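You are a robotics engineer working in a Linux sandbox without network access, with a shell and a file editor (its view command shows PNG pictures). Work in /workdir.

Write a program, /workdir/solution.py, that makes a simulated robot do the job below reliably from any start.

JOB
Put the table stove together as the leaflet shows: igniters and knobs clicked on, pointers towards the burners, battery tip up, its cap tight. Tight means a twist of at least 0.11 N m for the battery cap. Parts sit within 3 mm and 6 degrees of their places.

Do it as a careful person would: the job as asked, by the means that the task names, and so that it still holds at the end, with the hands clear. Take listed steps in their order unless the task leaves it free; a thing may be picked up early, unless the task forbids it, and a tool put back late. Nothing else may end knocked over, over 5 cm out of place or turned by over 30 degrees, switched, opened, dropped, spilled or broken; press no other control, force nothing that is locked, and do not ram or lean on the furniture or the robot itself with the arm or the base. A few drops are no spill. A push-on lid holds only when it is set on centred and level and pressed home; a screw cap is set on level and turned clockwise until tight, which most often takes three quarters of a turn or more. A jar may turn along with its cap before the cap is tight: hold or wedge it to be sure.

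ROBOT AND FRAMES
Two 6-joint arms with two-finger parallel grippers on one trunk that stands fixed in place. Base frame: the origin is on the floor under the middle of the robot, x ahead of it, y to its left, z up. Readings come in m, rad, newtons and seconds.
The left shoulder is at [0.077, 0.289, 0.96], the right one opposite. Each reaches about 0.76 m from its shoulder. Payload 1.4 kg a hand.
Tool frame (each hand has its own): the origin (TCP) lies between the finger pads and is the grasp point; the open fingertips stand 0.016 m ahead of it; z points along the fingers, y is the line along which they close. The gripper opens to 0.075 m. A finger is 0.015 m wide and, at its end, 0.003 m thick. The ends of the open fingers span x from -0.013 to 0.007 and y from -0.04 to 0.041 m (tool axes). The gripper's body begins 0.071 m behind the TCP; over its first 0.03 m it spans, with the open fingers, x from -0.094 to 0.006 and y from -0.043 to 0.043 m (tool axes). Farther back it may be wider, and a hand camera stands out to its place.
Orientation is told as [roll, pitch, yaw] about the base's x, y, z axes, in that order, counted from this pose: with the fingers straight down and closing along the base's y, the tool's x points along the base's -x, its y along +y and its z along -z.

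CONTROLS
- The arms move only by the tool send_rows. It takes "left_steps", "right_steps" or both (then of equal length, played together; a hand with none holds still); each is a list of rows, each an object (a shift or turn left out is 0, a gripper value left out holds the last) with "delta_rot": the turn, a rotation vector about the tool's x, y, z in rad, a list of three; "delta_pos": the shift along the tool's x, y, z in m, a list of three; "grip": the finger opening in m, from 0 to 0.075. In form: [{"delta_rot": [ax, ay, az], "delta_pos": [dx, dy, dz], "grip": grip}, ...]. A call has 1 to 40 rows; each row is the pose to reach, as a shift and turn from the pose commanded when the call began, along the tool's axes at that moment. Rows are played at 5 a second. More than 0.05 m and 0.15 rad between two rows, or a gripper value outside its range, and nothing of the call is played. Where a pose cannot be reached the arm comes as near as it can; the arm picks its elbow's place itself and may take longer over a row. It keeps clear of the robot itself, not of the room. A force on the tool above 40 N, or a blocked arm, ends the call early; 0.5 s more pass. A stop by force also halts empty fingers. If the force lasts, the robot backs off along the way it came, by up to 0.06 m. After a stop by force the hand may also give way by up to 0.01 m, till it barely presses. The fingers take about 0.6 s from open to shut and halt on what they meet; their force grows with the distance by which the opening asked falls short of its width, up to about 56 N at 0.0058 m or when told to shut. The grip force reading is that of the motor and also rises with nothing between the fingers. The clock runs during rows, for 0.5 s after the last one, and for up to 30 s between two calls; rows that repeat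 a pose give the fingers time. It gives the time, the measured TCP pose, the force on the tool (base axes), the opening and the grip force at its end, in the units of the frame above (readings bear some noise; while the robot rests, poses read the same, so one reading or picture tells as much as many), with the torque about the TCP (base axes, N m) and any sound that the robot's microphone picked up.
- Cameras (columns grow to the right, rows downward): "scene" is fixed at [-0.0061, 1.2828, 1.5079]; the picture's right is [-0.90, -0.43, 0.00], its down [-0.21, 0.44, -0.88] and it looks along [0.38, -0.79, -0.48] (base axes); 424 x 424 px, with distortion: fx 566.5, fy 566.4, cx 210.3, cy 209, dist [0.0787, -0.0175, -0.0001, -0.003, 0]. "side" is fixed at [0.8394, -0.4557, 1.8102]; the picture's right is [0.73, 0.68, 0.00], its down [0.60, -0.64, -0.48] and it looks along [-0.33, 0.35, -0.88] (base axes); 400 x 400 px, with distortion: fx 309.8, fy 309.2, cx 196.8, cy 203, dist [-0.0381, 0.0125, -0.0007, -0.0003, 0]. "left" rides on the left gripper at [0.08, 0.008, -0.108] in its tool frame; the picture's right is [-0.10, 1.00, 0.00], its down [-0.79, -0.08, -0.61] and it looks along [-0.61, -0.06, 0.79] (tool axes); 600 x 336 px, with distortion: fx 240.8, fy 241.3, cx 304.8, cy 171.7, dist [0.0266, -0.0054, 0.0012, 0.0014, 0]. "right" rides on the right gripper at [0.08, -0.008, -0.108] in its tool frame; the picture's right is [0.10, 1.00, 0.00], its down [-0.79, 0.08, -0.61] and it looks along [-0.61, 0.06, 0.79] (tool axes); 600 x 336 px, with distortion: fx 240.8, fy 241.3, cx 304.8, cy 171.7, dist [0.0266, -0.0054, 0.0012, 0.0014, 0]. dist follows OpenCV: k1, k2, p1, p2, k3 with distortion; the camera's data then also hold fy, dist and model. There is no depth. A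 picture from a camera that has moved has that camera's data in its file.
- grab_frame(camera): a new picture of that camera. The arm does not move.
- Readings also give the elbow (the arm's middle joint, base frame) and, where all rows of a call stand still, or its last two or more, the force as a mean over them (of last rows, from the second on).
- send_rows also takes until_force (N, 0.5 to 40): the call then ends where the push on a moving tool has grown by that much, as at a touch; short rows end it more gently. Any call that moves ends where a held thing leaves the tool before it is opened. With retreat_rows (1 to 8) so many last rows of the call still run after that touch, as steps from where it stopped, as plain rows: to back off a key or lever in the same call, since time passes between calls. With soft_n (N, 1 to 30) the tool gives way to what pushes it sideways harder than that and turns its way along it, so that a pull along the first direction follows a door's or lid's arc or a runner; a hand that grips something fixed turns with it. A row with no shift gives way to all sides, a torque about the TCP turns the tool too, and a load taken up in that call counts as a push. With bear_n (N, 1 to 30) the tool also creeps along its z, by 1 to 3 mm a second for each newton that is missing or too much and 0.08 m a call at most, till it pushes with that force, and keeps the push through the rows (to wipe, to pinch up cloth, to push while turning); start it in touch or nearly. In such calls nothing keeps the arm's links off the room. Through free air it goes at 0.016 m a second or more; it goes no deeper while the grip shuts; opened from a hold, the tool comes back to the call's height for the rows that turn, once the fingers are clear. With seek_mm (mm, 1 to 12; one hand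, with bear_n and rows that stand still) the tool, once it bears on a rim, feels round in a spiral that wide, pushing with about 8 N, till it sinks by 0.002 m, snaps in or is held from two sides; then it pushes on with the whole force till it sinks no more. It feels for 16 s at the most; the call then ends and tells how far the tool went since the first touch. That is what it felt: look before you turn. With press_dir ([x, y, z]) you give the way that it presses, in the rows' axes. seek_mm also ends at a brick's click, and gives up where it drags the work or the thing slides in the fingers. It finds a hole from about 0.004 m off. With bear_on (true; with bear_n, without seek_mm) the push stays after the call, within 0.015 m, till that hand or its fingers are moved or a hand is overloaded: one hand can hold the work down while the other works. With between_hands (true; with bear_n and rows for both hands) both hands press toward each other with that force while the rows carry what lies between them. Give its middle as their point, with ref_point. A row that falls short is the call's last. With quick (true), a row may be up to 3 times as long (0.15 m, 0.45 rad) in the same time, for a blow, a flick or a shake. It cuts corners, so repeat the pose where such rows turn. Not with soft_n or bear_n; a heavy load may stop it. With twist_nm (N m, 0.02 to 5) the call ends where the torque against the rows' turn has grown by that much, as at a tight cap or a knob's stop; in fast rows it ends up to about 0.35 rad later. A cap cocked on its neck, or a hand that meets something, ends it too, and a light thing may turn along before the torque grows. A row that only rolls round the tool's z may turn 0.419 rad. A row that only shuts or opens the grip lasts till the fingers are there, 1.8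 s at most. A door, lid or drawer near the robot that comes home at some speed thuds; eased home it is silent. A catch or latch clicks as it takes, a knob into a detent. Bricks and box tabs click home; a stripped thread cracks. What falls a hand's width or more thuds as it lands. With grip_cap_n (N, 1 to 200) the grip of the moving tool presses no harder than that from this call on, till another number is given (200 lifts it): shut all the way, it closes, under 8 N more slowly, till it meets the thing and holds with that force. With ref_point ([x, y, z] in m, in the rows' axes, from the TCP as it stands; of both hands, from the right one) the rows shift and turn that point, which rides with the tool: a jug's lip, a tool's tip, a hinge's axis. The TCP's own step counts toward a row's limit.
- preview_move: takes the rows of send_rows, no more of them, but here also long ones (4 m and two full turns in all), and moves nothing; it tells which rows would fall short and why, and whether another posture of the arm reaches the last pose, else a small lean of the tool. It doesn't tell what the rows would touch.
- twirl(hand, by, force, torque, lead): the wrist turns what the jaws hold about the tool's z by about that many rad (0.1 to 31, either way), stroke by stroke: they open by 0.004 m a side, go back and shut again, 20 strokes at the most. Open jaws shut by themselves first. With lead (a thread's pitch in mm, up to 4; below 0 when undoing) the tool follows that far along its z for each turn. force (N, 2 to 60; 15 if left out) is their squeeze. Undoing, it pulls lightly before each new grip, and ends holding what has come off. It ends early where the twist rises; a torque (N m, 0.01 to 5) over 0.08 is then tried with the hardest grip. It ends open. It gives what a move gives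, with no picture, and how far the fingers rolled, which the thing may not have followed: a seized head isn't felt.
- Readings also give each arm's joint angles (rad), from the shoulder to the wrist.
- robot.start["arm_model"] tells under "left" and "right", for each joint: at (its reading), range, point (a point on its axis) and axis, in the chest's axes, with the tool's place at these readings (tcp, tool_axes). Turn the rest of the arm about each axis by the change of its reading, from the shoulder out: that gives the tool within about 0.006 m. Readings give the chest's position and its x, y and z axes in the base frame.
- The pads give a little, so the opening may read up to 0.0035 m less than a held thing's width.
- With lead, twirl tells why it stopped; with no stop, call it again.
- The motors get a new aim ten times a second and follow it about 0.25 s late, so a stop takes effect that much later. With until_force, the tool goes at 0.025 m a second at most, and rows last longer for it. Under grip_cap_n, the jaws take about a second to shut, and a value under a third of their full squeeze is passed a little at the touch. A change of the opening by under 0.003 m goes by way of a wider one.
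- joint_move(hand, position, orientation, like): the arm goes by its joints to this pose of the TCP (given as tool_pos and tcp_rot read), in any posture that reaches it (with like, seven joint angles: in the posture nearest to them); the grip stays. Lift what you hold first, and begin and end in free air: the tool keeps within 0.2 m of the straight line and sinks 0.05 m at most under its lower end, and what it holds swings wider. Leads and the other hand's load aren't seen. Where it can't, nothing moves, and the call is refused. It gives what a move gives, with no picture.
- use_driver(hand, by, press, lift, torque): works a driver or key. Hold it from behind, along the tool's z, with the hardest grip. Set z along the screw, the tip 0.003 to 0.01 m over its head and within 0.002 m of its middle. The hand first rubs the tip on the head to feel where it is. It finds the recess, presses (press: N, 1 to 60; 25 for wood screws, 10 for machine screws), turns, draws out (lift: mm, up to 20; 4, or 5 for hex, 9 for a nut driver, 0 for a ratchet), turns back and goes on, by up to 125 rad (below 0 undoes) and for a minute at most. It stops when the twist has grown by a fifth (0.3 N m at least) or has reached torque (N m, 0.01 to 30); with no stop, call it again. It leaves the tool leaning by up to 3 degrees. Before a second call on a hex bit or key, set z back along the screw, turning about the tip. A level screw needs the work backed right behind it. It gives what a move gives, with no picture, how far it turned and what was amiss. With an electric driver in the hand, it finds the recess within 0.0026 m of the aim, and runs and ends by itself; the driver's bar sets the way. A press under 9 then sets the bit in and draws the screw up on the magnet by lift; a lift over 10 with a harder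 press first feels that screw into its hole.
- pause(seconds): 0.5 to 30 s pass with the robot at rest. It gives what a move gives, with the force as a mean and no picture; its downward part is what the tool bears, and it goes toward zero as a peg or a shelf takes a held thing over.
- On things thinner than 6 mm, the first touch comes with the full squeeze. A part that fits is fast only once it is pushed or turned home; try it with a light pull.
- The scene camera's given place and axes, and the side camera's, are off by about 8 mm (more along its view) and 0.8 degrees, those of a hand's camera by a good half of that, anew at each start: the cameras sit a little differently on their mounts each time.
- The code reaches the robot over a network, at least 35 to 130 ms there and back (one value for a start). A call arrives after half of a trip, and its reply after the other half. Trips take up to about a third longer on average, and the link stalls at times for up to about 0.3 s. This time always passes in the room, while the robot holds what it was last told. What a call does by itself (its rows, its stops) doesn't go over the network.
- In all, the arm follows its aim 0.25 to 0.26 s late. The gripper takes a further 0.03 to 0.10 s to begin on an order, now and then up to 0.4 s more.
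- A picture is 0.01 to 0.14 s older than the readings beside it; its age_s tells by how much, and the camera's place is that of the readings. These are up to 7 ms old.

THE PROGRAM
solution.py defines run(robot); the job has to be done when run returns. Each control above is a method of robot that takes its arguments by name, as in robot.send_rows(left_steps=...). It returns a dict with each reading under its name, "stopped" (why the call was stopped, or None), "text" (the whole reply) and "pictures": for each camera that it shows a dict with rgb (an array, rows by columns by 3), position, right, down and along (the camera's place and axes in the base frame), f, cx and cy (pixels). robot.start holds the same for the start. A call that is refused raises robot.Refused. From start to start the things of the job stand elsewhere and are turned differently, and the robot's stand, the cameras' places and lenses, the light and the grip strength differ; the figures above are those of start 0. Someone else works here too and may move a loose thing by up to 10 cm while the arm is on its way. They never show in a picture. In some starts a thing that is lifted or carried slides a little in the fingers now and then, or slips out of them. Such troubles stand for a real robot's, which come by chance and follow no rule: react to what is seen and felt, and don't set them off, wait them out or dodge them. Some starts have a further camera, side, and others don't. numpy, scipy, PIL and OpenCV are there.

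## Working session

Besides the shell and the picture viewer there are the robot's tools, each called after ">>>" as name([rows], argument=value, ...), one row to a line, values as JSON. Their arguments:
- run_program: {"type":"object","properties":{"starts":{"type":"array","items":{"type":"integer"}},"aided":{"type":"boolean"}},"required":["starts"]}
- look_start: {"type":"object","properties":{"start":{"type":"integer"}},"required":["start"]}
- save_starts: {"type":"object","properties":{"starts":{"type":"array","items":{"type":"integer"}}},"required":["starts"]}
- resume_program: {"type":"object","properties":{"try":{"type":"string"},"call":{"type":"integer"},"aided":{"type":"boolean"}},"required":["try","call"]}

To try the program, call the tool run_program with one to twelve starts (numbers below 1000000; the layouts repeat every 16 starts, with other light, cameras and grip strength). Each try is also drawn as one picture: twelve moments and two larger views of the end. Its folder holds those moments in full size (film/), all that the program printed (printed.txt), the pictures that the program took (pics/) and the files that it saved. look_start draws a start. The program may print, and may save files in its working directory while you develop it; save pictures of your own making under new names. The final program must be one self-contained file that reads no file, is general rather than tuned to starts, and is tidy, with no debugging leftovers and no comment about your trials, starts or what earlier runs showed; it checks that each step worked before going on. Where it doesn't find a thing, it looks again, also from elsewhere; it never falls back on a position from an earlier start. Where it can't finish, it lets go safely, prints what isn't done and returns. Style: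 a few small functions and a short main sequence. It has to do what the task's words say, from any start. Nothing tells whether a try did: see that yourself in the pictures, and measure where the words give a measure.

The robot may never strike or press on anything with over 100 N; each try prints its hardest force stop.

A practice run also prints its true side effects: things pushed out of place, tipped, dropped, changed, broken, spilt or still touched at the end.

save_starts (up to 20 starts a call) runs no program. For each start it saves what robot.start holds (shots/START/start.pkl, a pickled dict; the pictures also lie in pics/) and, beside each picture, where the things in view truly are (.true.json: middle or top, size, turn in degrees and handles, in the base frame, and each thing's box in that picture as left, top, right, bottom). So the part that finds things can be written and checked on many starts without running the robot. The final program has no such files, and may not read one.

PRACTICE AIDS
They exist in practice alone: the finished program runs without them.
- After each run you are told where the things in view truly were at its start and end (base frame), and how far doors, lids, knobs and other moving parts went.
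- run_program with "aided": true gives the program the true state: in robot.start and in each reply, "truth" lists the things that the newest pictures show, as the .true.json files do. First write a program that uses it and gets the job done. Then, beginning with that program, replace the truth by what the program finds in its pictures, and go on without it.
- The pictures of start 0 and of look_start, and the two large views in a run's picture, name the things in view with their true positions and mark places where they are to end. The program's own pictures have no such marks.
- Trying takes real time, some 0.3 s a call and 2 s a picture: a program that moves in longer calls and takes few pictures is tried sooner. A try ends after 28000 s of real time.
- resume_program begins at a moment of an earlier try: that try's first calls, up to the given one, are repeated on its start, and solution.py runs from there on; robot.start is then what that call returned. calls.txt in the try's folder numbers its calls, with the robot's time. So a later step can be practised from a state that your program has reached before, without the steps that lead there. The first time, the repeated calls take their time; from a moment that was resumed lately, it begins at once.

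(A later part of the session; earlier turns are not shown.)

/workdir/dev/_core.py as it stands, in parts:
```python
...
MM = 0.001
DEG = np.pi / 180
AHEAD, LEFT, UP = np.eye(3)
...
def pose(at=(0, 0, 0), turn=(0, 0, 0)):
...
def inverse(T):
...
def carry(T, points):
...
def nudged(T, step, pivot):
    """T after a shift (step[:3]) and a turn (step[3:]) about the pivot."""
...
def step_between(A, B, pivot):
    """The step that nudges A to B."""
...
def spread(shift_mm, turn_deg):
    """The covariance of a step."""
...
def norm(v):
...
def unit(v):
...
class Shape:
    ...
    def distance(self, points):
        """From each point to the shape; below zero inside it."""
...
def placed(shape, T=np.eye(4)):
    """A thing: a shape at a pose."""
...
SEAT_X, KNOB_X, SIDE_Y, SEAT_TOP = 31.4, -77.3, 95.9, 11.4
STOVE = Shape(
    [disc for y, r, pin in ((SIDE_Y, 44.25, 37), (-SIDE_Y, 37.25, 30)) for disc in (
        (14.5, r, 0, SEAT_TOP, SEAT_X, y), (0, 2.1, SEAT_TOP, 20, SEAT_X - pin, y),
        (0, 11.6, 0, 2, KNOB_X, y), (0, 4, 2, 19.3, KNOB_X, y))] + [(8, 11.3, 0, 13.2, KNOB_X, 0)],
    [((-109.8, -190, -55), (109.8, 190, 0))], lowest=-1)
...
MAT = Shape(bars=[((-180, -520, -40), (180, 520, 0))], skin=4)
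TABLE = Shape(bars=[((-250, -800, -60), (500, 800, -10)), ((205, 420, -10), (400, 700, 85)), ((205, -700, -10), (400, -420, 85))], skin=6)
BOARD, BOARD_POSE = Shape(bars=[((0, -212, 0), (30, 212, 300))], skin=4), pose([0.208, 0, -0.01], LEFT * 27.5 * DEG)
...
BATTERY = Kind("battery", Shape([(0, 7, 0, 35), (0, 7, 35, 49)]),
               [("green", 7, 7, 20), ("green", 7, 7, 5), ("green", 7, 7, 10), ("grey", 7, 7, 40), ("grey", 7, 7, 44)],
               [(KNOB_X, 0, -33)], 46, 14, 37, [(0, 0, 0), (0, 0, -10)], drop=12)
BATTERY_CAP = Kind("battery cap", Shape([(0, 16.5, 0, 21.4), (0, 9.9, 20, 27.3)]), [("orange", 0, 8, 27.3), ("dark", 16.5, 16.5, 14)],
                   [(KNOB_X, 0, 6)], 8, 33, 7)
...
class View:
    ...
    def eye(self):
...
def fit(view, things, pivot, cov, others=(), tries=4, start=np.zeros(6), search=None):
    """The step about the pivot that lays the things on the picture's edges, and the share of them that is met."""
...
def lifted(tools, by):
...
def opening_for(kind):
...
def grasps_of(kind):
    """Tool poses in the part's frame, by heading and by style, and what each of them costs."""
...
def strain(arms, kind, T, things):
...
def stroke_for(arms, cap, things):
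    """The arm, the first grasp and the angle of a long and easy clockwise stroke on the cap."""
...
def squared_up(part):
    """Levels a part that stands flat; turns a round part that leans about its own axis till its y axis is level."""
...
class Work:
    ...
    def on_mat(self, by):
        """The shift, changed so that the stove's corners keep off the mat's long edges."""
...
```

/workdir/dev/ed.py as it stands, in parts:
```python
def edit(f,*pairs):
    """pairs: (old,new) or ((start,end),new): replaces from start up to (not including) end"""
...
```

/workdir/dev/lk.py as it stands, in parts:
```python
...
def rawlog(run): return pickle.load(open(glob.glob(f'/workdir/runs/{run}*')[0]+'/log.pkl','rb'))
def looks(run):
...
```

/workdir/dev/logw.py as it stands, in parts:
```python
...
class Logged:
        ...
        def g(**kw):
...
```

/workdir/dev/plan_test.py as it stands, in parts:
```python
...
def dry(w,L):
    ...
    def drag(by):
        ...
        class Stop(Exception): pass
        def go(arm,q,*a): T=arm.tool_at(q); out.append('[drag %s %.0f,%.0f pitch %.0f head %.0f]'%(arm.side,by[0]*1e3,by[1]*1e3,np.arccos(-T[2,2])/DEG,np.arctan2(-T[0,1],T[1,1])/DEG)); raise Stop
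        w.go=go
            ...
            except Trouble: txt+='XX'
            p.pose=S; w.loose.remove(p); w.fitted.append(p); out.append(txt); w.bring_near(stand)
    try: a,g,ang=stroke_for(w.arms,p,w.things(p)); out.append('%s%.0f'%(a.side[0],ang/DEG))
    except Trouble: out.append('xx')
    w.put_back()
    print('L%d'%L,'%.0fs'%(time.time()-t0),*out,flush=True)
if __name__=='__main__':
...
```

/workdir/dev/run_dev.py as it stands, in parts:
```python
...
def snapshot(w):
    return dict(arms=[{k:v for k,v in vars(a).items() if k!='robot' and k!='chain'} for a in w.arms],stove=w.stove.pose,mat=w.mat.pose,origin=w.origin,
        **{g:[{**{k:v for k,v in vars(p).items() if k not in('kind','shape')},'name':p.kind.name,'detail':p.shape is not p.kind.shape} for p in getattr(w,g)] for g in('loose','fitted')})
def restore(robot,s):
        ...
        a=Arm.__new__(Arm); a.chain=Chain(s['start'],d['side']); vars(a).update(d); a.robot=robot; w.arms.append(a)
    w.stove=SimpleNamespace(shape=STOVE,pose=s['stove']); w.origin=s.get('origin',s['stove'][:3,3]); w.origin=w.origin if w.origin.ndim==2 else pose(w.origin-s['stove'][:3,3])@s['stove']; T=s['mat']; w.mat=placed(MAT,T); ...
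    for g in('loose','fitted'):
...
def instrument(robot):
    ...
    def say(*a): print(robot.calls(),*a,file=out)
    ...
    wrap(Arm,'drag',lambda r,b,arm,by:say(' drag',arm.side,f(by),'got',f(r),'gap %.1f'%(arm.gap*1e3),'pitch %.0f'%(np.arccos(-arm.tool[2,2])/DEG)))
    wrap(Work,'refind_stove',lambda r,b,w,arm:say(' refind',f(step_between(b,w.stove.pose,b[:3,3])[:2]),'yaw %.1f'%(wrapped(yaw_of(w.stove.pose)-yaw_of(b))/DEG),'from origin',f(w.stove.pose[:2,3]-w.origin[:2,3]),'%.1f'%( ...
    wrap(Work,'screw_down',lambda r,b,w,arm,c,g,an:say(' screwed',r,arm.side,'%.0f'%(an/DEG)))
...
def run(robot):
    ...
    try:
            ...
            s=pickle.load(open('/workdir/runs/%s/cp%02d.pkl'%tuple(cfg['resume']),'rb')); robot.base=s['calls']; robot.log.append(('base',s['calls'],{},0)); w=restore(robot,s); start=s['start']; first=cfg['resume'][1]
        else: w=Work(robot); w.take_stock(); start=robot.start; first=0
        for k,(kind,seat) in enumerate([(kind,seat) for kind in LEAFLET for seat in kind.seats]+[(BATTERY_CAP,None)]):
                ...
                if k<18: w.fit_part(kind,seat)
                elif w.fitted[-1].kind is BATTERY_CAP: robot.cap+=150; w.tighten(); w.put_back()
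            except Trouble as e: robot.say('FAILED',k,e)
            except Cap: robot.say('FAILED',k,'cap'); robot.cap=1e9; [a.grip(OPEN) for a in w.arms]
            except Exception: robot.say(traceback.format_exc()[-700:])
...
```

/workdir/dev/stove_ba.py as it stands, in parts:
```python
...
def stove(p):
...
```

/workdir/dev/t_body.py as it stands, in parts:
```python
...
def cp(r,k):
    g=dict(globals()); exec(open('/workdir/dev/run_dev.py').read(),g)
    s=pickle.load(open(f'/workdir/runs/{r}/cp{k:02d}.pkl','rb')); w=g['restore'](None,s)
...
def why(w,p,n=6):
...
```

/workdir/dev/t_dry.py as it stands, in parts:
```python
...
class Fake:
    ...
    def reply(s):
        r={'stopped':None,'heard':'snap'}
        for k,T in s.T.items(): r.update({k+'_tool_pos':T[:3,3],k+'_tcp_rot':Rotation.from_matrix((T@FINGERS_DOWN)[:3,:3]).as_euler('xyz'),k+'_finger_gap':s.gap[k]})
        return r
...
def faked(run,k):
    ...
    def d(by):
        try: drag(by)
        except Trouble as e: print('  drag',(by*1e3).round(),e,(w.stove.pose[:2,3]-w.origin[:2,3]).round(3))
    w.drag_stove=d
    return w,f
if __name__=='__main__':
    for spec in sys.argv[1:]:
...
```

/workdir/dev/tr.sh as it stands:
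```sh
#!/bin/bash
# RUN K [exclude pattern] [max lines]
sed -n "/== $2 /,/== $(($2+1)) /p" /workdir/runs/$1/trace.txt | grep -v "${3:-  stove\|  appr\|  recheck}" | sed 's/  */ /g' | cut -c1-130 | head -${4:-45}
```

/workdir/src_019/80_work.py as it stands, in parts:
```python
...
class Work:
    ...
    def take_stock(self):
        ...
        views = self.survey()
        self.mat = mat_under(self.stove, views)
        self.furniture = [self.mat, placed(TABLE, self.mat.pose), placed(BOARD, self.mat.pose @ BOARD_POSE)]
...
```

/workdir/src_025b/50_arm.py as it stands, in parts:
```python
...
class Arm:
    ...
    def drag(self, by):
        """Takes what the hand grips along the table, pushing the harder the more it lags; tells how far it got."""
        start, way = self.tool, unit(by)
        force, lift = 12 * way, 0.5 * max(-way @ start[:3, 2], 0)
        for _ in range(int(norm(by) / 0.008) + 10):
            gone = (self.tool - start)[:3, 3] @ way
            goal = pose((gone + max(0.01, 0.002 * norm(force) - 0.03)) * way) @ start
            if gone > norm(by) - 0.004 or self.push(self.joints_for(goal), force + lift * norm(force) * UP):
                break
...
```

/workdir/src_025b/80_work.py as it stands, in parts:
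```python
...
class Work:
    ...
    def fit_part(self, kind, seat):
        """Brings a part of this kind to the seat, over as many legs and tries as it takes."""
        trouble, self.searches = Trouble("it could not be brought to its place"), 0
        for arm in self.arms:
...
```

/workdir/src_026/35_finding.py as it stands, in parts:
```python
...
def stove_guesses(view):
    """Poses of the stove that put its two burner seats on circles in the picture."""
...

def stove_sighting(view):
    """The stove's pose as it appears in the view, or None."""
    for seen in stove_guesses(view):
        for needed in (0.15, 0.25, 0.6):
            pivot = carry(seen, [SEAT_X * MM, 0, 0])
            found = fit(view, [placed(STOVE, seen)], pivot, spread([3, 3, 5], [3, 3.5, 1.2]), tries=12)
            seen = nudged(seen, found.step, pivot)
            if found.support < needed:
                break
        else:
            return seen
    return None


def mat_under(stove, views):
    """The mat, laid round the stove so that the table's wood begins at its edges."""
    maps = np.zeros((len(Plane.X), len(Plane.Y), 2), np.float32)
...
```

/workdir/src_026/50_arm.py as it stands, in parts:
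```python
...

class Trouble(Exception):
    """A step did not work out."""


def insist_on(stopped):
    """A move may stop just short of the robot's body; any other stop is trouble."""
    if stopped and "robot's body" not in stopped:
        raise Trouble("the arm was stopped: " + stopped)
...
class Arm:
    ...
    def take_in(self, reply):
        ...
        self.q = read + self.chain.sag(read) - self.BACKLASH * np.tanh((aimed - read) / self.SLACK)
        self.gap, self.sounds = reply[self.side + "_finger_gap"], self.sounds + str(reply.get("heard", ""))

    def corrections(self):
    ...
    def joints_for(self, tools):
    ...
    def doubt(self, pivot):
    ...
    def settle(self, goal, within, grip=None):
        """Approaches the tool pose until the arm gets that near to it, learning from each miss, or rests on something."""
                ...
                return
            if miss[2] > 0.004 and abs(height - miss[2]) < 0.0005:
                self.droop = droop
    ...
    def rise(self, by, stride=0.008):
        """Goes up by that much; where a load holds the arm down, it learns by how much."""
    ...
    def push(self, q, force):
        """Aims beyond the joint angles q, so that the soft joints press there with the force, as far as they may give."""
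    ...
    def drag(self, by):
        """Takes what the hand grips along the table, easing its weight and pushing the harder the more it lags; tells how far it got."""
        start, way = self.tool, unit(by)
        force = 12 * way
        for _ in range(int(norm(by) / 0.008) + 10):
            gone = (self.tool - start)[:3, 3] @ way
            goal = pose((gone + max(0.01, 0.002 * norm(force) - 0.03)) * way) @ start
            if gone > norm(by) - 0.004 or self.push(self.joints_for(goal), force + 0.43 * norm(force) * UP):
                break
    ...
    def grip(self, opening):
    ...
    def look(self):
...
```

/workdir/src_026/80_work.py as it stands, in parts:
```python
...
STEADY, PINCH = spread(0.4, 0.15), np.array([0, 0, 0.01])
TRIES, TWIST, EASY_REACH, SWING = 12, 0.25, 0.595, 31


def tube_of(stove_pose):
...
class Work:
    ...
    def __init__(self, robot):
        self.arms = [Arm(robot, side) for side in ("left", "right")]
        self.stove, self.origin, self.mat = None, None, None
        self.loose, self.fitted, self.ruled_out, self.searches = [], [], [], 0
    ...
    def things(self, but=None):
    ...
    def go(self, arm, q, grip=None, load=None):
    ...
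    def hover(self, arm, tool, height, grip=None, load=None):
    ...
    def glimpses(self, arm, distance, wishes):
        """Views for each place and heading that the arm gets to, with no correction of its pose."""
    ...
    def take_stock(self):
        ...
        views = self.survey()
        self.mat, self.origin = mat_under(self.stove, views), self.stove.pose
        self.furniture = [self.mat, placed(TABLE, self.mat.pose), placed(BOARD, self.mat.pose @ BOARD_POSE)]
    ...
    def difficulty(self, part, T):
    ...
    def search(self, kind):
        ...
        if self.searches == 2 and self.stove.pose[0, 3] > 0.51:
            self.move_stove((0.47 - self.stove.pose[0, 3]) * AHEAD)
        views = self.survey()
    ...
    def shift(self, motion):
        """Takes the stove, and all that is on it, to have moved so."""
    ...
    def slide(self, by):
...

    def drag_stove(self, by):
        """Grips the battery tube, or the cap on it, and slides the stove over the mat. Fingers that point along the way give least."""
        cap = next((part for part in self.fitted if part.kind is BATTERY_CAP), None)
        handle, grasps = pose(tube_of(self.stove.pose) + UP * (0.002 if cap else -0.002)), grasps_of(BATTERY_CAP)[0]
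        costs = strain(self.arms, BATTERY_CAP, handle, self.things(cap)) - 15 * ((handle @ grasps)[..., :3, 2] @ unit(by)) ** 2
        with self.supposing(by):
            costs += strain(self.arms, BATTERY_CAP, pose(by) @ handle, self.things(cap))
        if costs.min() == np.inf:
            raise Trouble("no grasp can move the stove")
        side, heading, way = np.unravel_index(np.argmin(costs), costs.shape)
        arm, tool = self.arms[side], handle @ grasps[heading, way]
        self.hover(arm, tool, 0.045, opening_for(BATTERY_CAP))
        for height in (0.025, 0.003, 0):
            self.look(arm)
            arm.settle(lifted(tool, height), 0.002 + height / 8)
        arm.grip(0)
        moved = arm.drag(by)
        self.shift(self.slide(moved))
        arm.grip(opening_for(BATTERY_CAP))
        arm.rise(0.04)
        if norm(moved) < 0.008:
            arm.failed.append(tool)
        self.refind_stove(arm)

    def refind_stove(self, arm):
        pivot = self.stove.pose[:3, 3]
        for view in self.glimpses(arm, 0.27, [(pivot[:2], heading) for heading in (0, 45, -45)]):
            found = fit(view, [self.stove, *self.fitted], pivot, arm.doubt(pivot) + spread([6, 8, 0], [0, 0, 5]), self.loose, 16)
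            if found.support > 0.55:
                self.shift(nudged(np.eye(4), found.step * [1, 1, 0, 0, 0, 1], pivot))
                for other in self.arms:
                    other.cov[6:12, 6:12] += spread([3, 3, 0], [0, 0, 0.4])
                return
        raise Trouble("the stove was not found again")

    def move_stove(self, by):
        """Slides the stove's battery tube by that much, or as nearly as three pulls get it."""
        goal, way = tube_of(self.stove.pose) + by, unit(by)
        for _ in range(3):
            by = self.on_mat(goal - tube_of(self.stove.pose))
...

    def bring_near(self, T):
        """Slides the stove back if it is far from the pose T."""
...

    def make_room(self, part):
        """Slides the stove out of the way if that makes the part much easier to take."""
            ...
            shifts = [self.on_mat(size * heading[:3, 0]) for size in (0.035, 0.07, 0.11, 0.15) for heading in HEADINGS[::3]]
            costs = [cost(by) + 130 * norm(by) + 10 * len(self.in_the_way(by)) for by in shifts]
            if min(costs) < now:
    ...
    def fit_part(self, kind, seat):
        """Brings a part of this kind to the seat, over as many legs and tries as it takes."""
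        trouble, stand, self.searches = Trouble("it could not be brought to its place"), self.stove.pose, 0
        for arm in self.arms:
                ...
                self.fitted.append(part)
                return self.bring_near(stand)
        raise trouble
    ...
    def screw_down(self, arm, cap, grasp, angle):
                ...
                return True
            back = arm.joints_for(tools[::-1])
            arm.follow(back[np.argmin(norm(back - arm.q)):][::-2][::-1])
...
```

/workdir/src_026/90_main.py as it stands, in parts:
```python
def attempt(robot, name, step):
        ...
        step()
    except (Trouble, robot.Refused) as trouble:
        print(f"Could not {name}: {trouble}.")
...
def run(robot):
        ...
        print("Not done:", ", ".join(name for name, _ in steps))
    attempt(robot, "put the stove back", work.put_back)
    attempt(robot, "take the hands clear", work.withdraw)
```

```bash
cd /workdir && cat > /tmp/e3.py <<'EOF'
import sys; sys.path.insert(0,'dev')
from ed import edit
edit('src/35_finding.py',(('def stove_sighting','def mat_under'),'''def stove_sighting(view):
    """The stove's pose as it appears in the view, or None."""
    best = 0.47, None
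    for seen in stove_guesses(view):
        for needed in (0.15, 0.25, best[0]):
            pivot = carry(seen, [SEAT_X * MM, 0, 0])
            found = fit(view, [placed(STOVE, seen)], pivot, spread([3, 3, 5], [3, 3.5, 1.2]), tries=12)
            seen = nudged(seen, found.step, pivot)
            if found.support < needed:
                break
        else:
            best = found.support, seen
    return best[1]


'''))
edit('src/50_arm.py',
('''class Trouble(Exception):
    """A step did not work out."""
''','''class Trouble(Exception):
    """A step did not work out."""


class Lost(Exception):
    """It is not known where the stove is, so no further step is safe."""
'''),
('''        self.gap, self.sounds = reply[self.side + "_finger_gap"], self.sounds + str(reply.get("heard", ""))
''','''        self.gap, self.borne = reply[self.side + "_finger_gap"], reply[self.side + "_ft_force"][2]
        self.sounds += str(reply.get("heard", ""))
'''),
('if miss[2] > 0.004 and abs(height - miss[2]) < 0.0005:','if self.borne > 12 or miss[2] > 0.004 and abs(height - miss[2]) < 0.0005:'),
('''        """Takes what the hand grips along the table, easing its weight and pushing the harder the more it lags; tells how far it got."""
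        start, way = self.tool, unit(by)
        force = 12 * way
''','''        """Takes what the hand grips along the table, pushing the harder the more it lags; tells how far it got."""
        start, way = self.tool, unit(by)
        force, lift = 12 * way, 0.5 * max(-way @ start[:3, 2], 0)
'''),
('force + 0.43 * norm(force) * UP','force + lift * norm(force) * UP'))
edit('src/80_work.py',
('self.stove, self.origin, self.mat = None, None, None','self.stove, self.mat = None, None'),
('self.mat, self.origin = mat_under(self.stove, views), self.stove.pose','self.mat = mat_under(self.stove, views)'),
('self.move_stove((0.47 - self.stove.pose[0, 3]) * AHEAD)','self.move_stove(-LITTLE * AHEAD)'),
('TRIES, TWIST, EASY_REACH, SWING = 12, 0.25, 0.595, 31\n','TRIES, TWIST, EASY_REACH, LITTLE, SWING = 12, 0.25, 0.595, 0.045, 31\n'),
(('    def drag_stove','    def move_stove'),'''    def drag_stove(self, by):
        """Grips the battery tube and slides the stove over the mat. Fingers along the way give least, and pull better than they push."""
        handle, grasps = pose(tube_of(self.stove.pose) - 0.002 * UP), grasps_of(BATTERY_CAP)[0]
        along = grasps[..., :3, 2] @ unit(by)
        costs = strain(self.arms, BATTERY_CAP, handle, self.things()) + 5 * along - 15 * along ** 2
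        with self.supposing(by):
            costs += strain(self.arms, BATTERY_CAP, pose(by) @ handle, self.things())
        if costs.min() == np.inf:
            raise Trouble("no grasp can move the stove")
        side, heading, way = np.unravel_index(np.argmin(costs), costs.shape)
        arm, tool = self.arms[side], handle @ grasps[heading, way]
        self.hover(arm, tool, 0.045, opening_for(BATTERY_CAP))
        for height in (0.025, 0.003, 0):
            self.look(arm)
            arm.settle(lifted(tool, height), 0.002 + height / 8)
        arm.grip(0)
        moved = arm.drag(by)
        if norm(moved - by) > 0.5 * norm(by):
            arm.failed.append(tool)
        arm.grip(opening_for(BATTERY_CAP))
        arm.rise(0.04)
        self.refind_stove(arm, moved)

    def refind_stove(self, arm, moved):
        """Finds the stove somewhere on the way that the hand went, as it may have slipped."""
        pivot = self.stove.pose[:3, 3]
        guesses = [step_between(np.eye(4), self.slide(share * moved), pivot) for share in np.linspace(1, 0, int(norm(moved) / 0.015) + 2)]
        for view in self.glimpses(arm, 0.27, [((pivot + moved)[:2], heading) for heading in (0, 45, -45, 90, -90)]):
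            near, far = (arm.doubt(pivot) + spread([size, size, 0], [0, 0, size / 2]) for size in (7, 60))
            found = max((fit(view, [self.stove, *self.fitted], pivot, far, self.loose, 10, guess, near) for guess in guesses),
                        key=lambda found: found.support)
            if found.support > 0.43:
                self.shift(nudged(np.eye(4), found.step * [1, 1, 0, 0, 0, 1], pivot))
                for other in self.arms:
                    other.cov[6:12, 6:12] += spread([3, 3, 0], [0, 0, 0.4])
                return
        raise Lost("the stove was not found again")

'''),
(('    def bring_near','    def make_room'),''),
('cost(by) + 130 * norm(by) + 10 * len(self.in_the_way(by))','cost(by) + 3 + 130 * norm(by) + 100 * max(by[0], 0) + 10 * len(self.in_the_way(by))'),
('trouble, stand, self.searches = Trouble("it could not be brought to its place"), self.stove.pose, 0','trouble, self.searches = Trouble("it could not be brought to its place"), 0'),
('return self.bring_near(stand)','return'),
('back = arm.joints_for(tools[::-1])','back = arm.joints_for(lifted(tools[::-1], 0.006))'))
edit('src/90_main.py',('except (Trouble, robot.Refused)','except (Trouble, Lost, robot.Refused)'),('    attempt(robot, "put the stove back", work.put_back)\n',''))
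edit('dev/run_dev.py',("origin=w.origin,",""),("w.origin=s.get('origin',s['stove'][:3,3]); w.origin=w.origin if w.origin.ndim==2 else pose(w.origin-s['stove'][:3,3])@s['stove']; ","w.origin=s['stove']; "),
("lambda r,b,w,arm:say(' refind'","lambda r,b,w,arm,m:say(' refind'"),("lambda w,arm:w.stove.pose)","lambda w,arm,m:w.stove.pose)"),
("w.take_stock(); start","w.take_stock(); w.origin=w.stove.pose; start"),("; w.put_back()",""),
("            except Cap:","            except Lost as e: robot.say('FAILED',k,e); break\n            except Cap:"),
("except Trouble as e: robot.say('FAILED',k,e)\n","except Trouble as e:\n                robot.say('FAILED',k,e)\n                if cfg.get('strict',1): break\n"))
edit('dev/t_dry.py',("k+'_finger_gap':s.gap[k]","k+'_finger_gap':s.gap[k],k+'_ft_force':[0,0,0]"),("except Trouble as e: print('  drag'","except Lost as e: w.shift(w.slide(by)); print('  drag'"))
edit('dev/plan_test.py',("; w.bring_near(stand)",""),("    w.put_back()\n",""),("def go(arm,q,*a):","def go(arm,q,*a,**k):"))
EOF
python /tmp/e3.py && python dev/build.py dev/logw.py dev/run_dev.py && cd dev && cat > t_l11.py <<'EOF'
from t_body import *
for dx in (0,-30,-44,-60,-83):
    w=cp('025_start1147',18); T0=w.stove.pose; w.shift(nudged(np.eye(4),np.r_[(82+dx)*MM,-.0034,0,0,0,3.9*DEG],T0[:3,3])); cap=w.fitted[-1]; o=[]
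    for p in w.fitted[-6:]: o.append('%.1f'%w.difficulty(p,lifted(p.pose,p.kind.drop)) if 0 else '%.1f'%(strain(w.arms,p.kind,lifted(p.pose,p.kind.drop),[t for t in w.things(p) if t not in w.fitted[w.fitted.index(p):]])+grasps_of(p.kind)[1]).min())
    try: a,g,ang=stroke_for(w.arms,cap,w.things(cap)); o.append('%s %.0f pitch %.0f'%(a.side,ang/DEG,np.arccos(-g[2,2])/DEG))
    except Trouble: o.append('xx')
    print(dx,*o,flush=True)
EOF
python t_l11.py
```

```text
0 9.5 inf 4.9 inf 7.0 8.4 xx
-30 6.1 12.9 4.8 7.4 3.3 3.1 right 15 pitch 48
-44 6.0 5.2 4.7 6.2 3.1 2.8 right 15 pitch 45
-60 6.0 3.8 2.6 5.3 2.8 2.5 right 15 pitch 38
-83 2.5 3.4 1.9 4.2 2.4 2.1 right 45 pitch 35
```

```bash
cd /workdir && bash dev/tr.sh 026_start1156 16 "  stove\|  appr\|  push\|  ease" 90; H=70 S=400 python dev/lk.py 026_start1156:709-730
```

```text
708 == 16 battery cpu 159
708 plan right 21.0 False
712 inspect True 0.46 moved 0.4 2.2 -4.1 at 684.4 -256.0 746.7 tilt 44
712 plan right 24.0 False
715 recheck 0.60 sur 2.0 step 1.0 2.1 -0.9 
718 TROUBLE recheck it has been moved
718 TROUBLE pick it has been moved
718 plan right 31.2 False
728 inspect False 0.46 moved 0.0 0.0 0.0 at 685.1 -254.0 746.1 tilt 45
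778 search 1 ['0.29 696.7 -277.2 769.3']
778 plan right 7.1 True
788 inspect False 0.29 moved 0.0 0.0 0.0 at 690.3 -262.5 750.9 tilt 41
788 way clear -47.4 0.0 0.0
809 drag right -47.4 0.0 0.0 got -49.4 -3.1 0.0 gap 22.6 pitch 59
815 refind 5.6 5.9 yaw 0.6 from origin -43.7 3.5 1.1
865 search 2 ['0.39 694.5 -266.6 748.1']
865 plan left inf True
868 inspect True 0.30 moved -0.2 0.6 -4.5 at 672.4 -254.9 744.1 tilt 91
868 plan left inf True
868 plan left inf True
876 inspect True 0.41 moved 2.5 -0.5 -0.5 at 675.1 -255.1 743.4 tilt 91
876 plan left inf True
876 plan left inf True
879 inspect True 0.44 moved 1.5 1.1 -1.6 at 676.4 -254.5 742.1 tilt 91
879 plan left inf True
879 plan left inf True
889 inspect True 0.47 moved 0.2 0.7 3.8 at 676.6 -253.7 746.1 tilt 92
889 plan left inf True
939 search 3 ['0.31 692.2 -263.3 747.9']
939 plan left inf True
942 inspect True 0.34 moved 1.0 -1.4 -2.7 at 671.0 -254.4 746.2 tilt 92
942 plan left inf True
942 plan left inf True
950 inspect True 0.34 moved 4.3 1.6 2.5 at 675.5 -252.4 748.5 tilt 92
950 plan left inf True
950 plan left inf True
953 inspect True 0.43 moved 1.3 -1.2 -3.8 at 676.6 -254.0 744.6 tilt 92
953 plan left inf True
953 plan left inf True
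961 inspect True 0.38 moved 1.0 1.7 4.7 at 678.0 -251.4 749.2 tilt 92
961 way clear -24.7 24.7 0.0
981 drag left -24.7 24.7 0.0 got -24.7 26.8 0.0 gap 22.3 pitch 60
989 TROUBLE refind_stove the stove was not found again
989 TROUBLE drag_stove the stove was not found again
989 plan right 60.9 False
993 recheck 0.59 sur 2.6 step -1.6 -2.3 0.5 
995 recheck 0.59 sur 0.6 step 0.2 -0.1 0.1 
1000 recheck 0.63 sur 0.7 step -0.0 -0.1 -0.3 
1004 recheck 0.62 sur 0.7 step 0.0 0.3 0.1 
1007 picked right z 749.1 pitch -120 gap 12.4
1010 load 0.72 sur 1.8 step 0.0 -0.3 0.2 at 4.4 230.6 16.1 tilt 91.6 gap 12.3
1012 load 0.35 sur 1.0 step 0.6 0.0 0.6 at 5.3 219.7 -7.2 tilt 88.7 gap 12.3
1015 load 0.21 sur 0.5 step -0.0 -0.2 -0.3 at 8.5 219.4 -9.7 tilt 90.0 gap 12.3
1018 plan left 7.3 True
1023 inspect True 0.49 moved 18.5 -12.5 -5.4 at 400.7 162.5 756.1 tilt 91
1023 plan left 9.8 True
1026 recheck 0.70 sur 0.4 step -0.2 0.0 -0.3 
1028 recheck 0.74 sur 0.5 step -0.1 -0.2 -0.5 
1033 recheck 0.68 sur 0.9 step 0.3 -0.3 -0.3 
1038 recheck 0.65 sur 1.4 step 0.6 0.4 0.0 
1041 picked left z 754.9 pitch -60 gap 12.7
1043 load 0.67 sur 1.6 step 0.3 -0.3 -1.5 at -7.0 2.8 60.7 tilt 0.4 gap 12.7 UNSURE
1045 load 0.58 sur 1.5 step -0.1 -0.4 -1.5 at -2.5 2.2 57.1 tilt 0.7 gap 12.7 UNSURE
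1048 load 0.62 sur 1.6 step -0.1 0.5 -1.8 at 0.5 1.1 50.7 tilt 1.8 gap 12.7 UNSURE
1051 send {'bear_n': 3} t2610 F -1.5 2.2 6.2 Mz 0.05 []
1052 load 0.21 sur 2.3 step 0.0 -0.4 2.7 at 2.5 -3.8 6.5 tilt 1.6 gap 12.7
1055 sits True 0.60 -0.2 0.4 -0.8 tilt 0.7 yaw 0.0
1055 way clear 48.2 -20.3 0.0
1081 drag right 48.2 -20.3 0.0 got 52.8 -22.6 0.0 gap 22.0 pitch 52
1085 refind -11.5 13.4 yaw 3.6 from origin -27.1 19.8 3.6
1085 == 17 battery cap cpu 686
```

View /workdir/v/a.png

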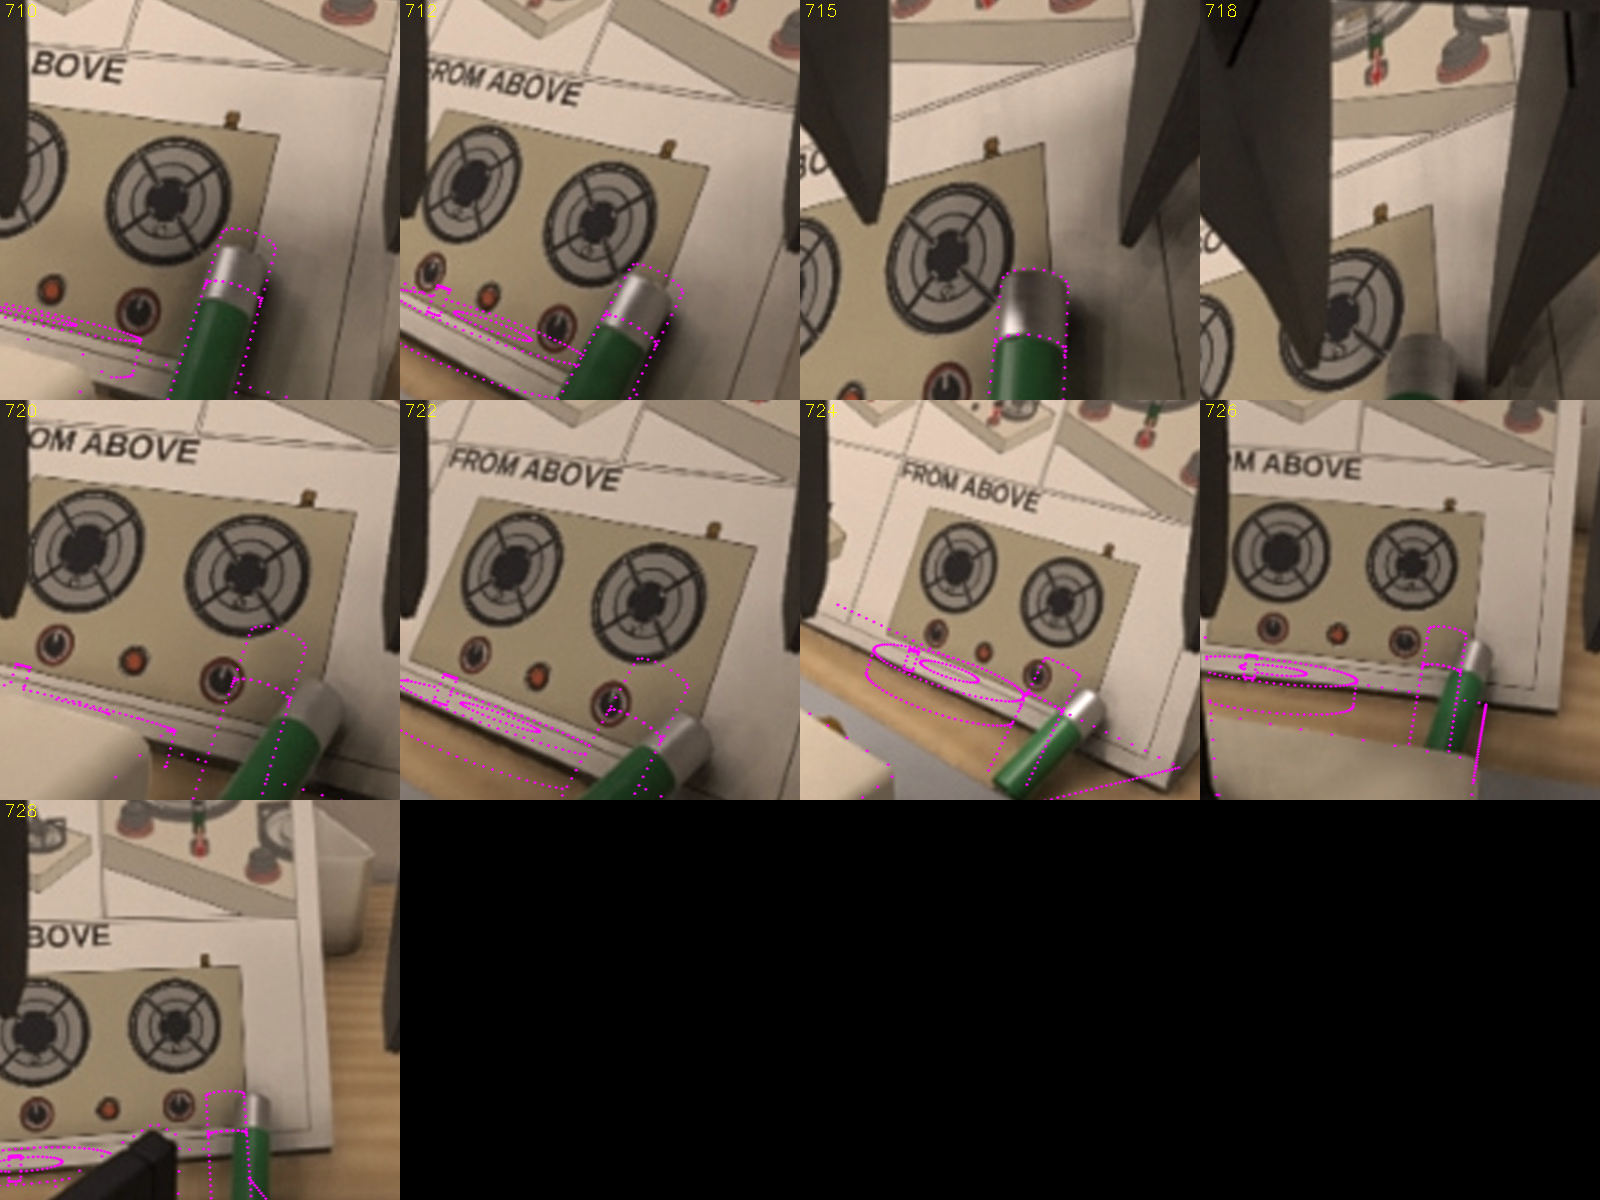

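```bash
cd /workdir/dev && cat > t_raw.py <<'EOF'
from t_body import *
def show(run,lo,hi):
    k=0; print(run); A={}
    for l in open(f'/workdir/runs/{run}/trace.txt'):
        if l.split()[0].isdigit() and lo<=int(l.split()[0])<=hi: A.setdefault(int(l.split()[0]),[]).append(' '.join(l.split()[1:])[:70])
    for n,kw,r,t in rawlog(run)[1:]:
        if n=='note': continue
        k+=1
        if lo<=k<=hi:
            s='right' if 'right_steps' in kw or 'right' in (kw.get('hand'),kw.get('camera')) else 'left'
            print(k,n[:4],len(kw.get(s+'_steps',[])),*(() if n=='grab_frame' else (np.round(np.array(r[s+'_tool_pos'])*1e3),np.round(r[s+'_tcp_rot'],2),'F',r[s+'_ft_force'],r[s+'_finger_gap'],r.get('heard',''))),*A.get(k,[]))
if __name__=='__main__':
    for a in sys.argv[1:]: r,lo,hi=a.split(':'); show(r,int(lo),int(hi))
EOF
python t_raw.py 026_start1156:713:718 025_start1140:717:722; python - <<'EOF'
from t_body import *
w=cp('026_start1156',16); A=looks('026_start1156'); p=[p for p in w.loose if p.kind is BATTERY][0]; p.pose=[T for n,T in A[715].things if n=='battery'][0]; print(p.pose.round(3)); squared_up(p); why(w,p,10)
print('board',[STOVE,TABLE,BOARD,MAT][2].distance(carry(inverse(w.furniture[2].pose)@p.pose,p.shape.points)).min(), carry(inverse(w.mat.pose),p.pose[:3,3]))
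for by in ((-45,0),(0,70),(-45,45),(0,110),(-70,0)):
    b=w.on_mat(np.r_[by,0]*MM)
    with w.supposing(b): print((b*1e3).round()); why(w,p,3)
EOF
```

```text
026_start1156
713 send 7 [ 706. -258.  819.] [ 0.52 -0.84  0.03] F [2.5, 0.4, 1.9] 0.0487 
714 send 12 [ 708. -257.  813.] [ 0.52 -0.84  0.04] F [0.7, 0.2, 3.3] 0.0487  appr 0.2 0.7 1.8 | -0.4 -0.1 -0.2
715 grab 0 recheck 0.60 sur 2.0 step 1.0 2.1 -0.9
716 send 12 [ 712. -257.  802.] [ 0.54 -0.85  0.03] F [0.7, 0.3, 4.7] 0.0336  appr 2.2 -0.4 9.7 | 0.5 -1.0 0.3
717 send 12 [ 709. -257.  793.] [ 0.53 -0.83  0.04] F [-3.2, -0.3, 3.2] 0.0336  appr -0.5 -0.5 0.7 | 0.0 -0.2 0.3
718 grab 0 TROUBLE recheck it has been moved TROUBLE pick it has been moved plan right 31.2 False
025_start1140
717 send 12 [ 710. -253.  818.] [ 0.5  -0.8   0.04] F [-9.2, 1.2, 1.7] 0.0488 
718 send 12 [ 708. -256.  808.] [ 0.52 -0.8   0.05] F [-12.2, 2.2, 2.6] 0.0488  appr -2.1 1.0 -3.9 | -0.3 0.6 0.1
719 grab 0 recheck 0.61 sur 1.1 step 1.1 0.5 -1.4
720 send 11 [ 715. -256.  801.] [ 0.52 -0.84  0.04] F [-7.3, -0.1, 4.6] 0.0339  appr 4.4 -0.9 9.4 | 0.6 -1.7 0.4
721 send 12 [ 708. -254.  788.] [ 0.5  -0.8   0.05] F [-2.2, 1.6, 3.5] 0.0339  appr -2.8 1.2 -4.1 | -0.3 0.6 -0.1
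722 grab 0 TROUBLE recheck it has been moved TROUBLE pick it has been moved plan right 30.9 False
[[-0.71 -0.02  0.7   0.69]
 [ 0.01 -1.   -0.01 -0.25]
 [ 0.7  -0.    0.71  0.75]
 [ 0.    0.    0.    1.  ]]
  right cost 14 pitch 45 head 21 room 0.29 board 1.4 stove 13.2 mat 14.4 truebody 50.0
  right cost 25 pitch 45 head 21 room 0.15 board -1.6 stove 13.3 mat 21.5 truebody 50.0
  right cost 42 pitch 54 head 21 room 0.64 mat -3.4 board 0.1 stove 5.6 truebody 50.0
  right cost inf pitch 79 head 168 room -1.17 table -29.5 board -18.4 mat 38.0 truebody 50.0
  right cost inf pitch 79 head 168 room -2.01 table -29.8 board -18.9 mat 38.0 truebody 50.0
  right cost inf pitch 79 head 168 room -1.98 table -27.6 board -18.7 mat 38.0 truebody 50.0
  right cost inf pitch 78 head 168 room -1.94 table -27.4 board -19.2 mat 38.0 truebody 50.0
  right cost inf pitch 76 head 168 room -1.91 table -22.6 board -18.9 mat 38.0 truebody 50.0
  right cost inf pitch 75 head 168 room -1.88 table -22.8 board -18.9 mat 38.0 truebody 50.0
  right cost inf pitch 73 head 168 room -1.85 table -27.6 board -18.3 mat 38.0 truebody 50.0
board 0.0032197551912911022 [ 0.18 -0.17 -0.  ]
[-45.   0.   0.]
  right cost 14 pitch 45 head 21 room 0.29 board 1.4 stove 12.8 mat 14.4 truebody 50.0
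  right cost 25 pitch 45 head 21 room 0.15 board -1.6 stove 13.2 mat 21.5 truebody 50.0
  right cost 42 pitch 54 head 21 room 0.64 mat -3.4 board 0.1 stove 5.1 truebody 50.0
[ 0. 70.  0.]
  right cost 8 pitch 55 head 10 room 0.76 board 4.5 mat 7.4 table 17.4 truebody 50.0
  right cost 9 pitch 45 head 10 room 0.39 board 2.7 table 28.0 stove 28.2 truebody 50.0
  right cost 10 pitch 45 head 10 room 0.48 board 5.6 table 20.9 mat 25.2 truebody 50.0
[-45.  45.   0.]
  right cost 8 pitch 55 head 10 room 0.76 board 4.5 mat 7.4 stove 11.6 truebody 50.0
  right cost 9 pitch 45 head 10 room 0.39 board 2.7 stove 16.0 table 28.0 truebody 50.0
  right cost 10 pitch 45 head 10 room 0.48 board 5.6 stove 16.8 table 20.9 truebody 50.0
[  0. 110.   0.]
  right cost 7 pitch 55 head -1 room 0.77 board 9.0 mat 13.4 table 23.4 truebody 50.0
  right cost 7 pitch 45 head -1 room 0.40 board 7.1 stove 26.8 table 31.5 truebody 50.0
  right cost 8 pitch 55 head 10 room 0.76 board 4.5 mat 7.4 table 17.4 truebody 50.0
[-70.   0.   0.]
  right cost 14 pitch 45 head 21 room 0.29 board 1.4 mat 14.4 table 17.8 truebody 50.0
  right cost 25 pitch 45 head 21 room 0.15 board -1.6 mat 21.5 stove 22.8 truebody 50.0
  right cost 41 pitch 54 head -23 room 0.36 mat -3.4 stove -1.7 board -0.3 truebody 50.0
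```

```bash
cd /workdir && for a in "026_start1156 2" "026_start1156 3" "026_start1153 14" "026_start1162 15"; do set -- $a; echo "#### $a"; bash dev/tr.sh $1 $2 "  stove\|  appr\|  recheck\|  ease\|  plan" 200 | grep -B9 -A2 "sits False" | cut -c1-120; done
```

```text
#### 026_start1156 2
156 load 0.82 sur 0.2 step 0.1 -0.0 -0.0 at 0.6 0.5 14.7 tilt 0.6 gap 10.9
159 send {'bear_n': 3} t362 F 2.5 -2.0 4.3 Mz 0.05 []
160 load 0.72 sur 0.2 step 0.1 -0.0 -0.0 at 3.1 -1.1 11.9 tilt 0.8 gap 10.9
162 send {'bear_n': 8, 'seek_mm': 5} t368 F -1.2 -0.8 2.0 Mz 0.01 stopped in row 7 (left hand): it sank and bears again,
163 load 0.32 sur 0.3 step -0.1 0.1 -0.2 at 4.9 -2.1 2.8 tilt 2.5 gap 10.9
164 push -0.0 -0.0 -8.0 F -3.2 1.2 4.2 moved -0.4 -0.4 -0.8 
165 push -0.0 -0.0 -13.0 F -1.6 0.5 10.1 moved 0.6 1.0 -1.7 
166 push -0.0 -0.0 -19.0 F -1.3 0.3 15.6 moved -1.2 -1.2 -3.2 
167 push -0.0 -0.0 -25.0 F -5.8 3.1 20.6 moved -1.4 -1.4 -4.9 
170 sits False
174 inspect True 0.49 moved 1.8 -1.9 -4.2 at 522.8 12.1 817.0 tilt 0
183 picked right z 816.4 pitch -32 gap 10.7
#### 026_start1156 3
229 load 0.75 sur 0.4 step 0.3 -0.1 0.4 at -0.0 0.9 14.5 tilt 0.4 gap 10.7
232 send {'bear_n': 3} t521 F -1.7 0.2 5.8 Mz -0.07 []
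233 load 0.68 sur 0.4 step 0.3 -0.1 0.3 at 1.7 -0.3 10.4 tilt 0.6 gap 10.7
235 send {'bear_n': 8, 'seek_mm': 5} t529 F 0.3 0.5 3.1 Mz 0.01 stopped in row 7 (right hand): it sank and bears again, 
236 load 0.46 sur 0.3 step -0.1 0.1 -0.2 at 5.5 1.0 1.1 tilt 3.4 gap 10.7
237 push -0.0 -0.0 -8.0 F -1.1 -1.2 7.6 moved -0.1 0.3 -0.4 
238 push -0.0 -0.0 -13.0 F 1.7 2.1 13.1 moved -0.7 0.8 -1.3 
239 push -0.0 -0.0 -19.0 F 0.2 0.1 16.9 moved -1.1 -0.6 -2.8 
240 push -0.0 -0.0 -25.0 F -2.0 -0.4 23.8 moved -2.3 -2.4 -5.1 
243 sits False
247 inspect True 0.53 moved 3.1 -2.2 -1.3 at 525.3 -175.5 816.6 tilt 0
257 picked right z 816.3 pitch -10 gap 10.5
#### 026_start1153 14
664 load 0.65 sur 0.8 step -0.0 -0.4 0.2 at 0.3 -0.2 14.8 tilt 0.2 gap 32.8 yaw -0.3
667 send {'bear_n': 3} t1530 F 3.0 -0.6 6.0 Mz 0.04 []
668 load 0.67 sur 0.8 step -0.0 -0.4 0.3 at -0.3 1.2 7.8 tilt 0.3 gap 32.8 yaw 0.3
670 send {'bear_n': 8, 'seek_mm': 5} t1550 F -0.2 -0.4 2.5 Mz 0.01 stopped in row 8 (left hand): it sank and bears again
671 load 0.70 sur 0.7 step -0.1 -0.4 0.3 at -0.1 -2.1 -1.1 tilt 4.7 gap 32.8 yaw 0.3
672 push -0.0 -0.0 -8.0 F -0.8 0.3 5.9 moved 0.2 1.1 -0.7 
673 push -0.0 -0.0 -13.0 F 0.7 -0.2 12.1 moved -0.4 0.1 -2.1 
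674 push -0.0 -0.0 -19.0 F -6.3 0.2 16.4 moved -0.9 0.8 -3.4 
675 push -0.0 -0.0 -25.0 F -0.2 -0.5 22.3 moved -2.5 1.8 -5.9 
678 sits False
682 inspect True 0.43 moved 0.6 0.3 0.6 at 544.9 171.6 813.1 tilt 0
699 picked left z 813.9 pitch -15 gap 32.1
#### 026_start1162 15
784 load 0.63 sur 1.4 step -1.2 0.1 0.4 at -5.6 -3.9 37.1 tilt 1.7 gap 32.9 yaw -0.7
786 load 0.62 sur 1.3 step -1.2 0.1 0.4 at -0.8 0.5 27.4 tilt 0.4 gap 32.9 yaw -0.2
790 load 0.63 sur 1.3 step -1.2 0.1 0.4 at -0.0 -0.7 16.8 tilt 0.0 gap 32.9 yaw 0.0
793 send {'bear_n': 3} t1920 F -1.9 -0.3 6.0 Mz 0.07 []
794 load 0.61 sur 1.4 step -1.2 0.0 0.5 at 0.6 -0.5 -2.2 tilt 0.1 gap 32.9 yaw 0.4
795 push -0.0 -0.0 -8.0 F -0.7 0.1 7.5 moved -2.5 -1.3 -1.2 
796 push -0.0 -0.0 -13.0 F -1.1 3.6 11.5 moved -1.9 -0.6 -3.4 
797 push -0.0 -0.0 -19.0 F -1.8 4.2 16.3 moved -3.5 -0.3 -6.1 
798 push -0.0 -0.0 -25.0 F -2.2 3.9 16.3 moved -3.4 -0.3 -6.2 
802 sits False
808 inspect True 0.48 moved 1.3 1.8 1.7 at 369.9 -215.3 813.6 tilt 0
817 picked right z 813.3 pitch -5 gap 32.4
```

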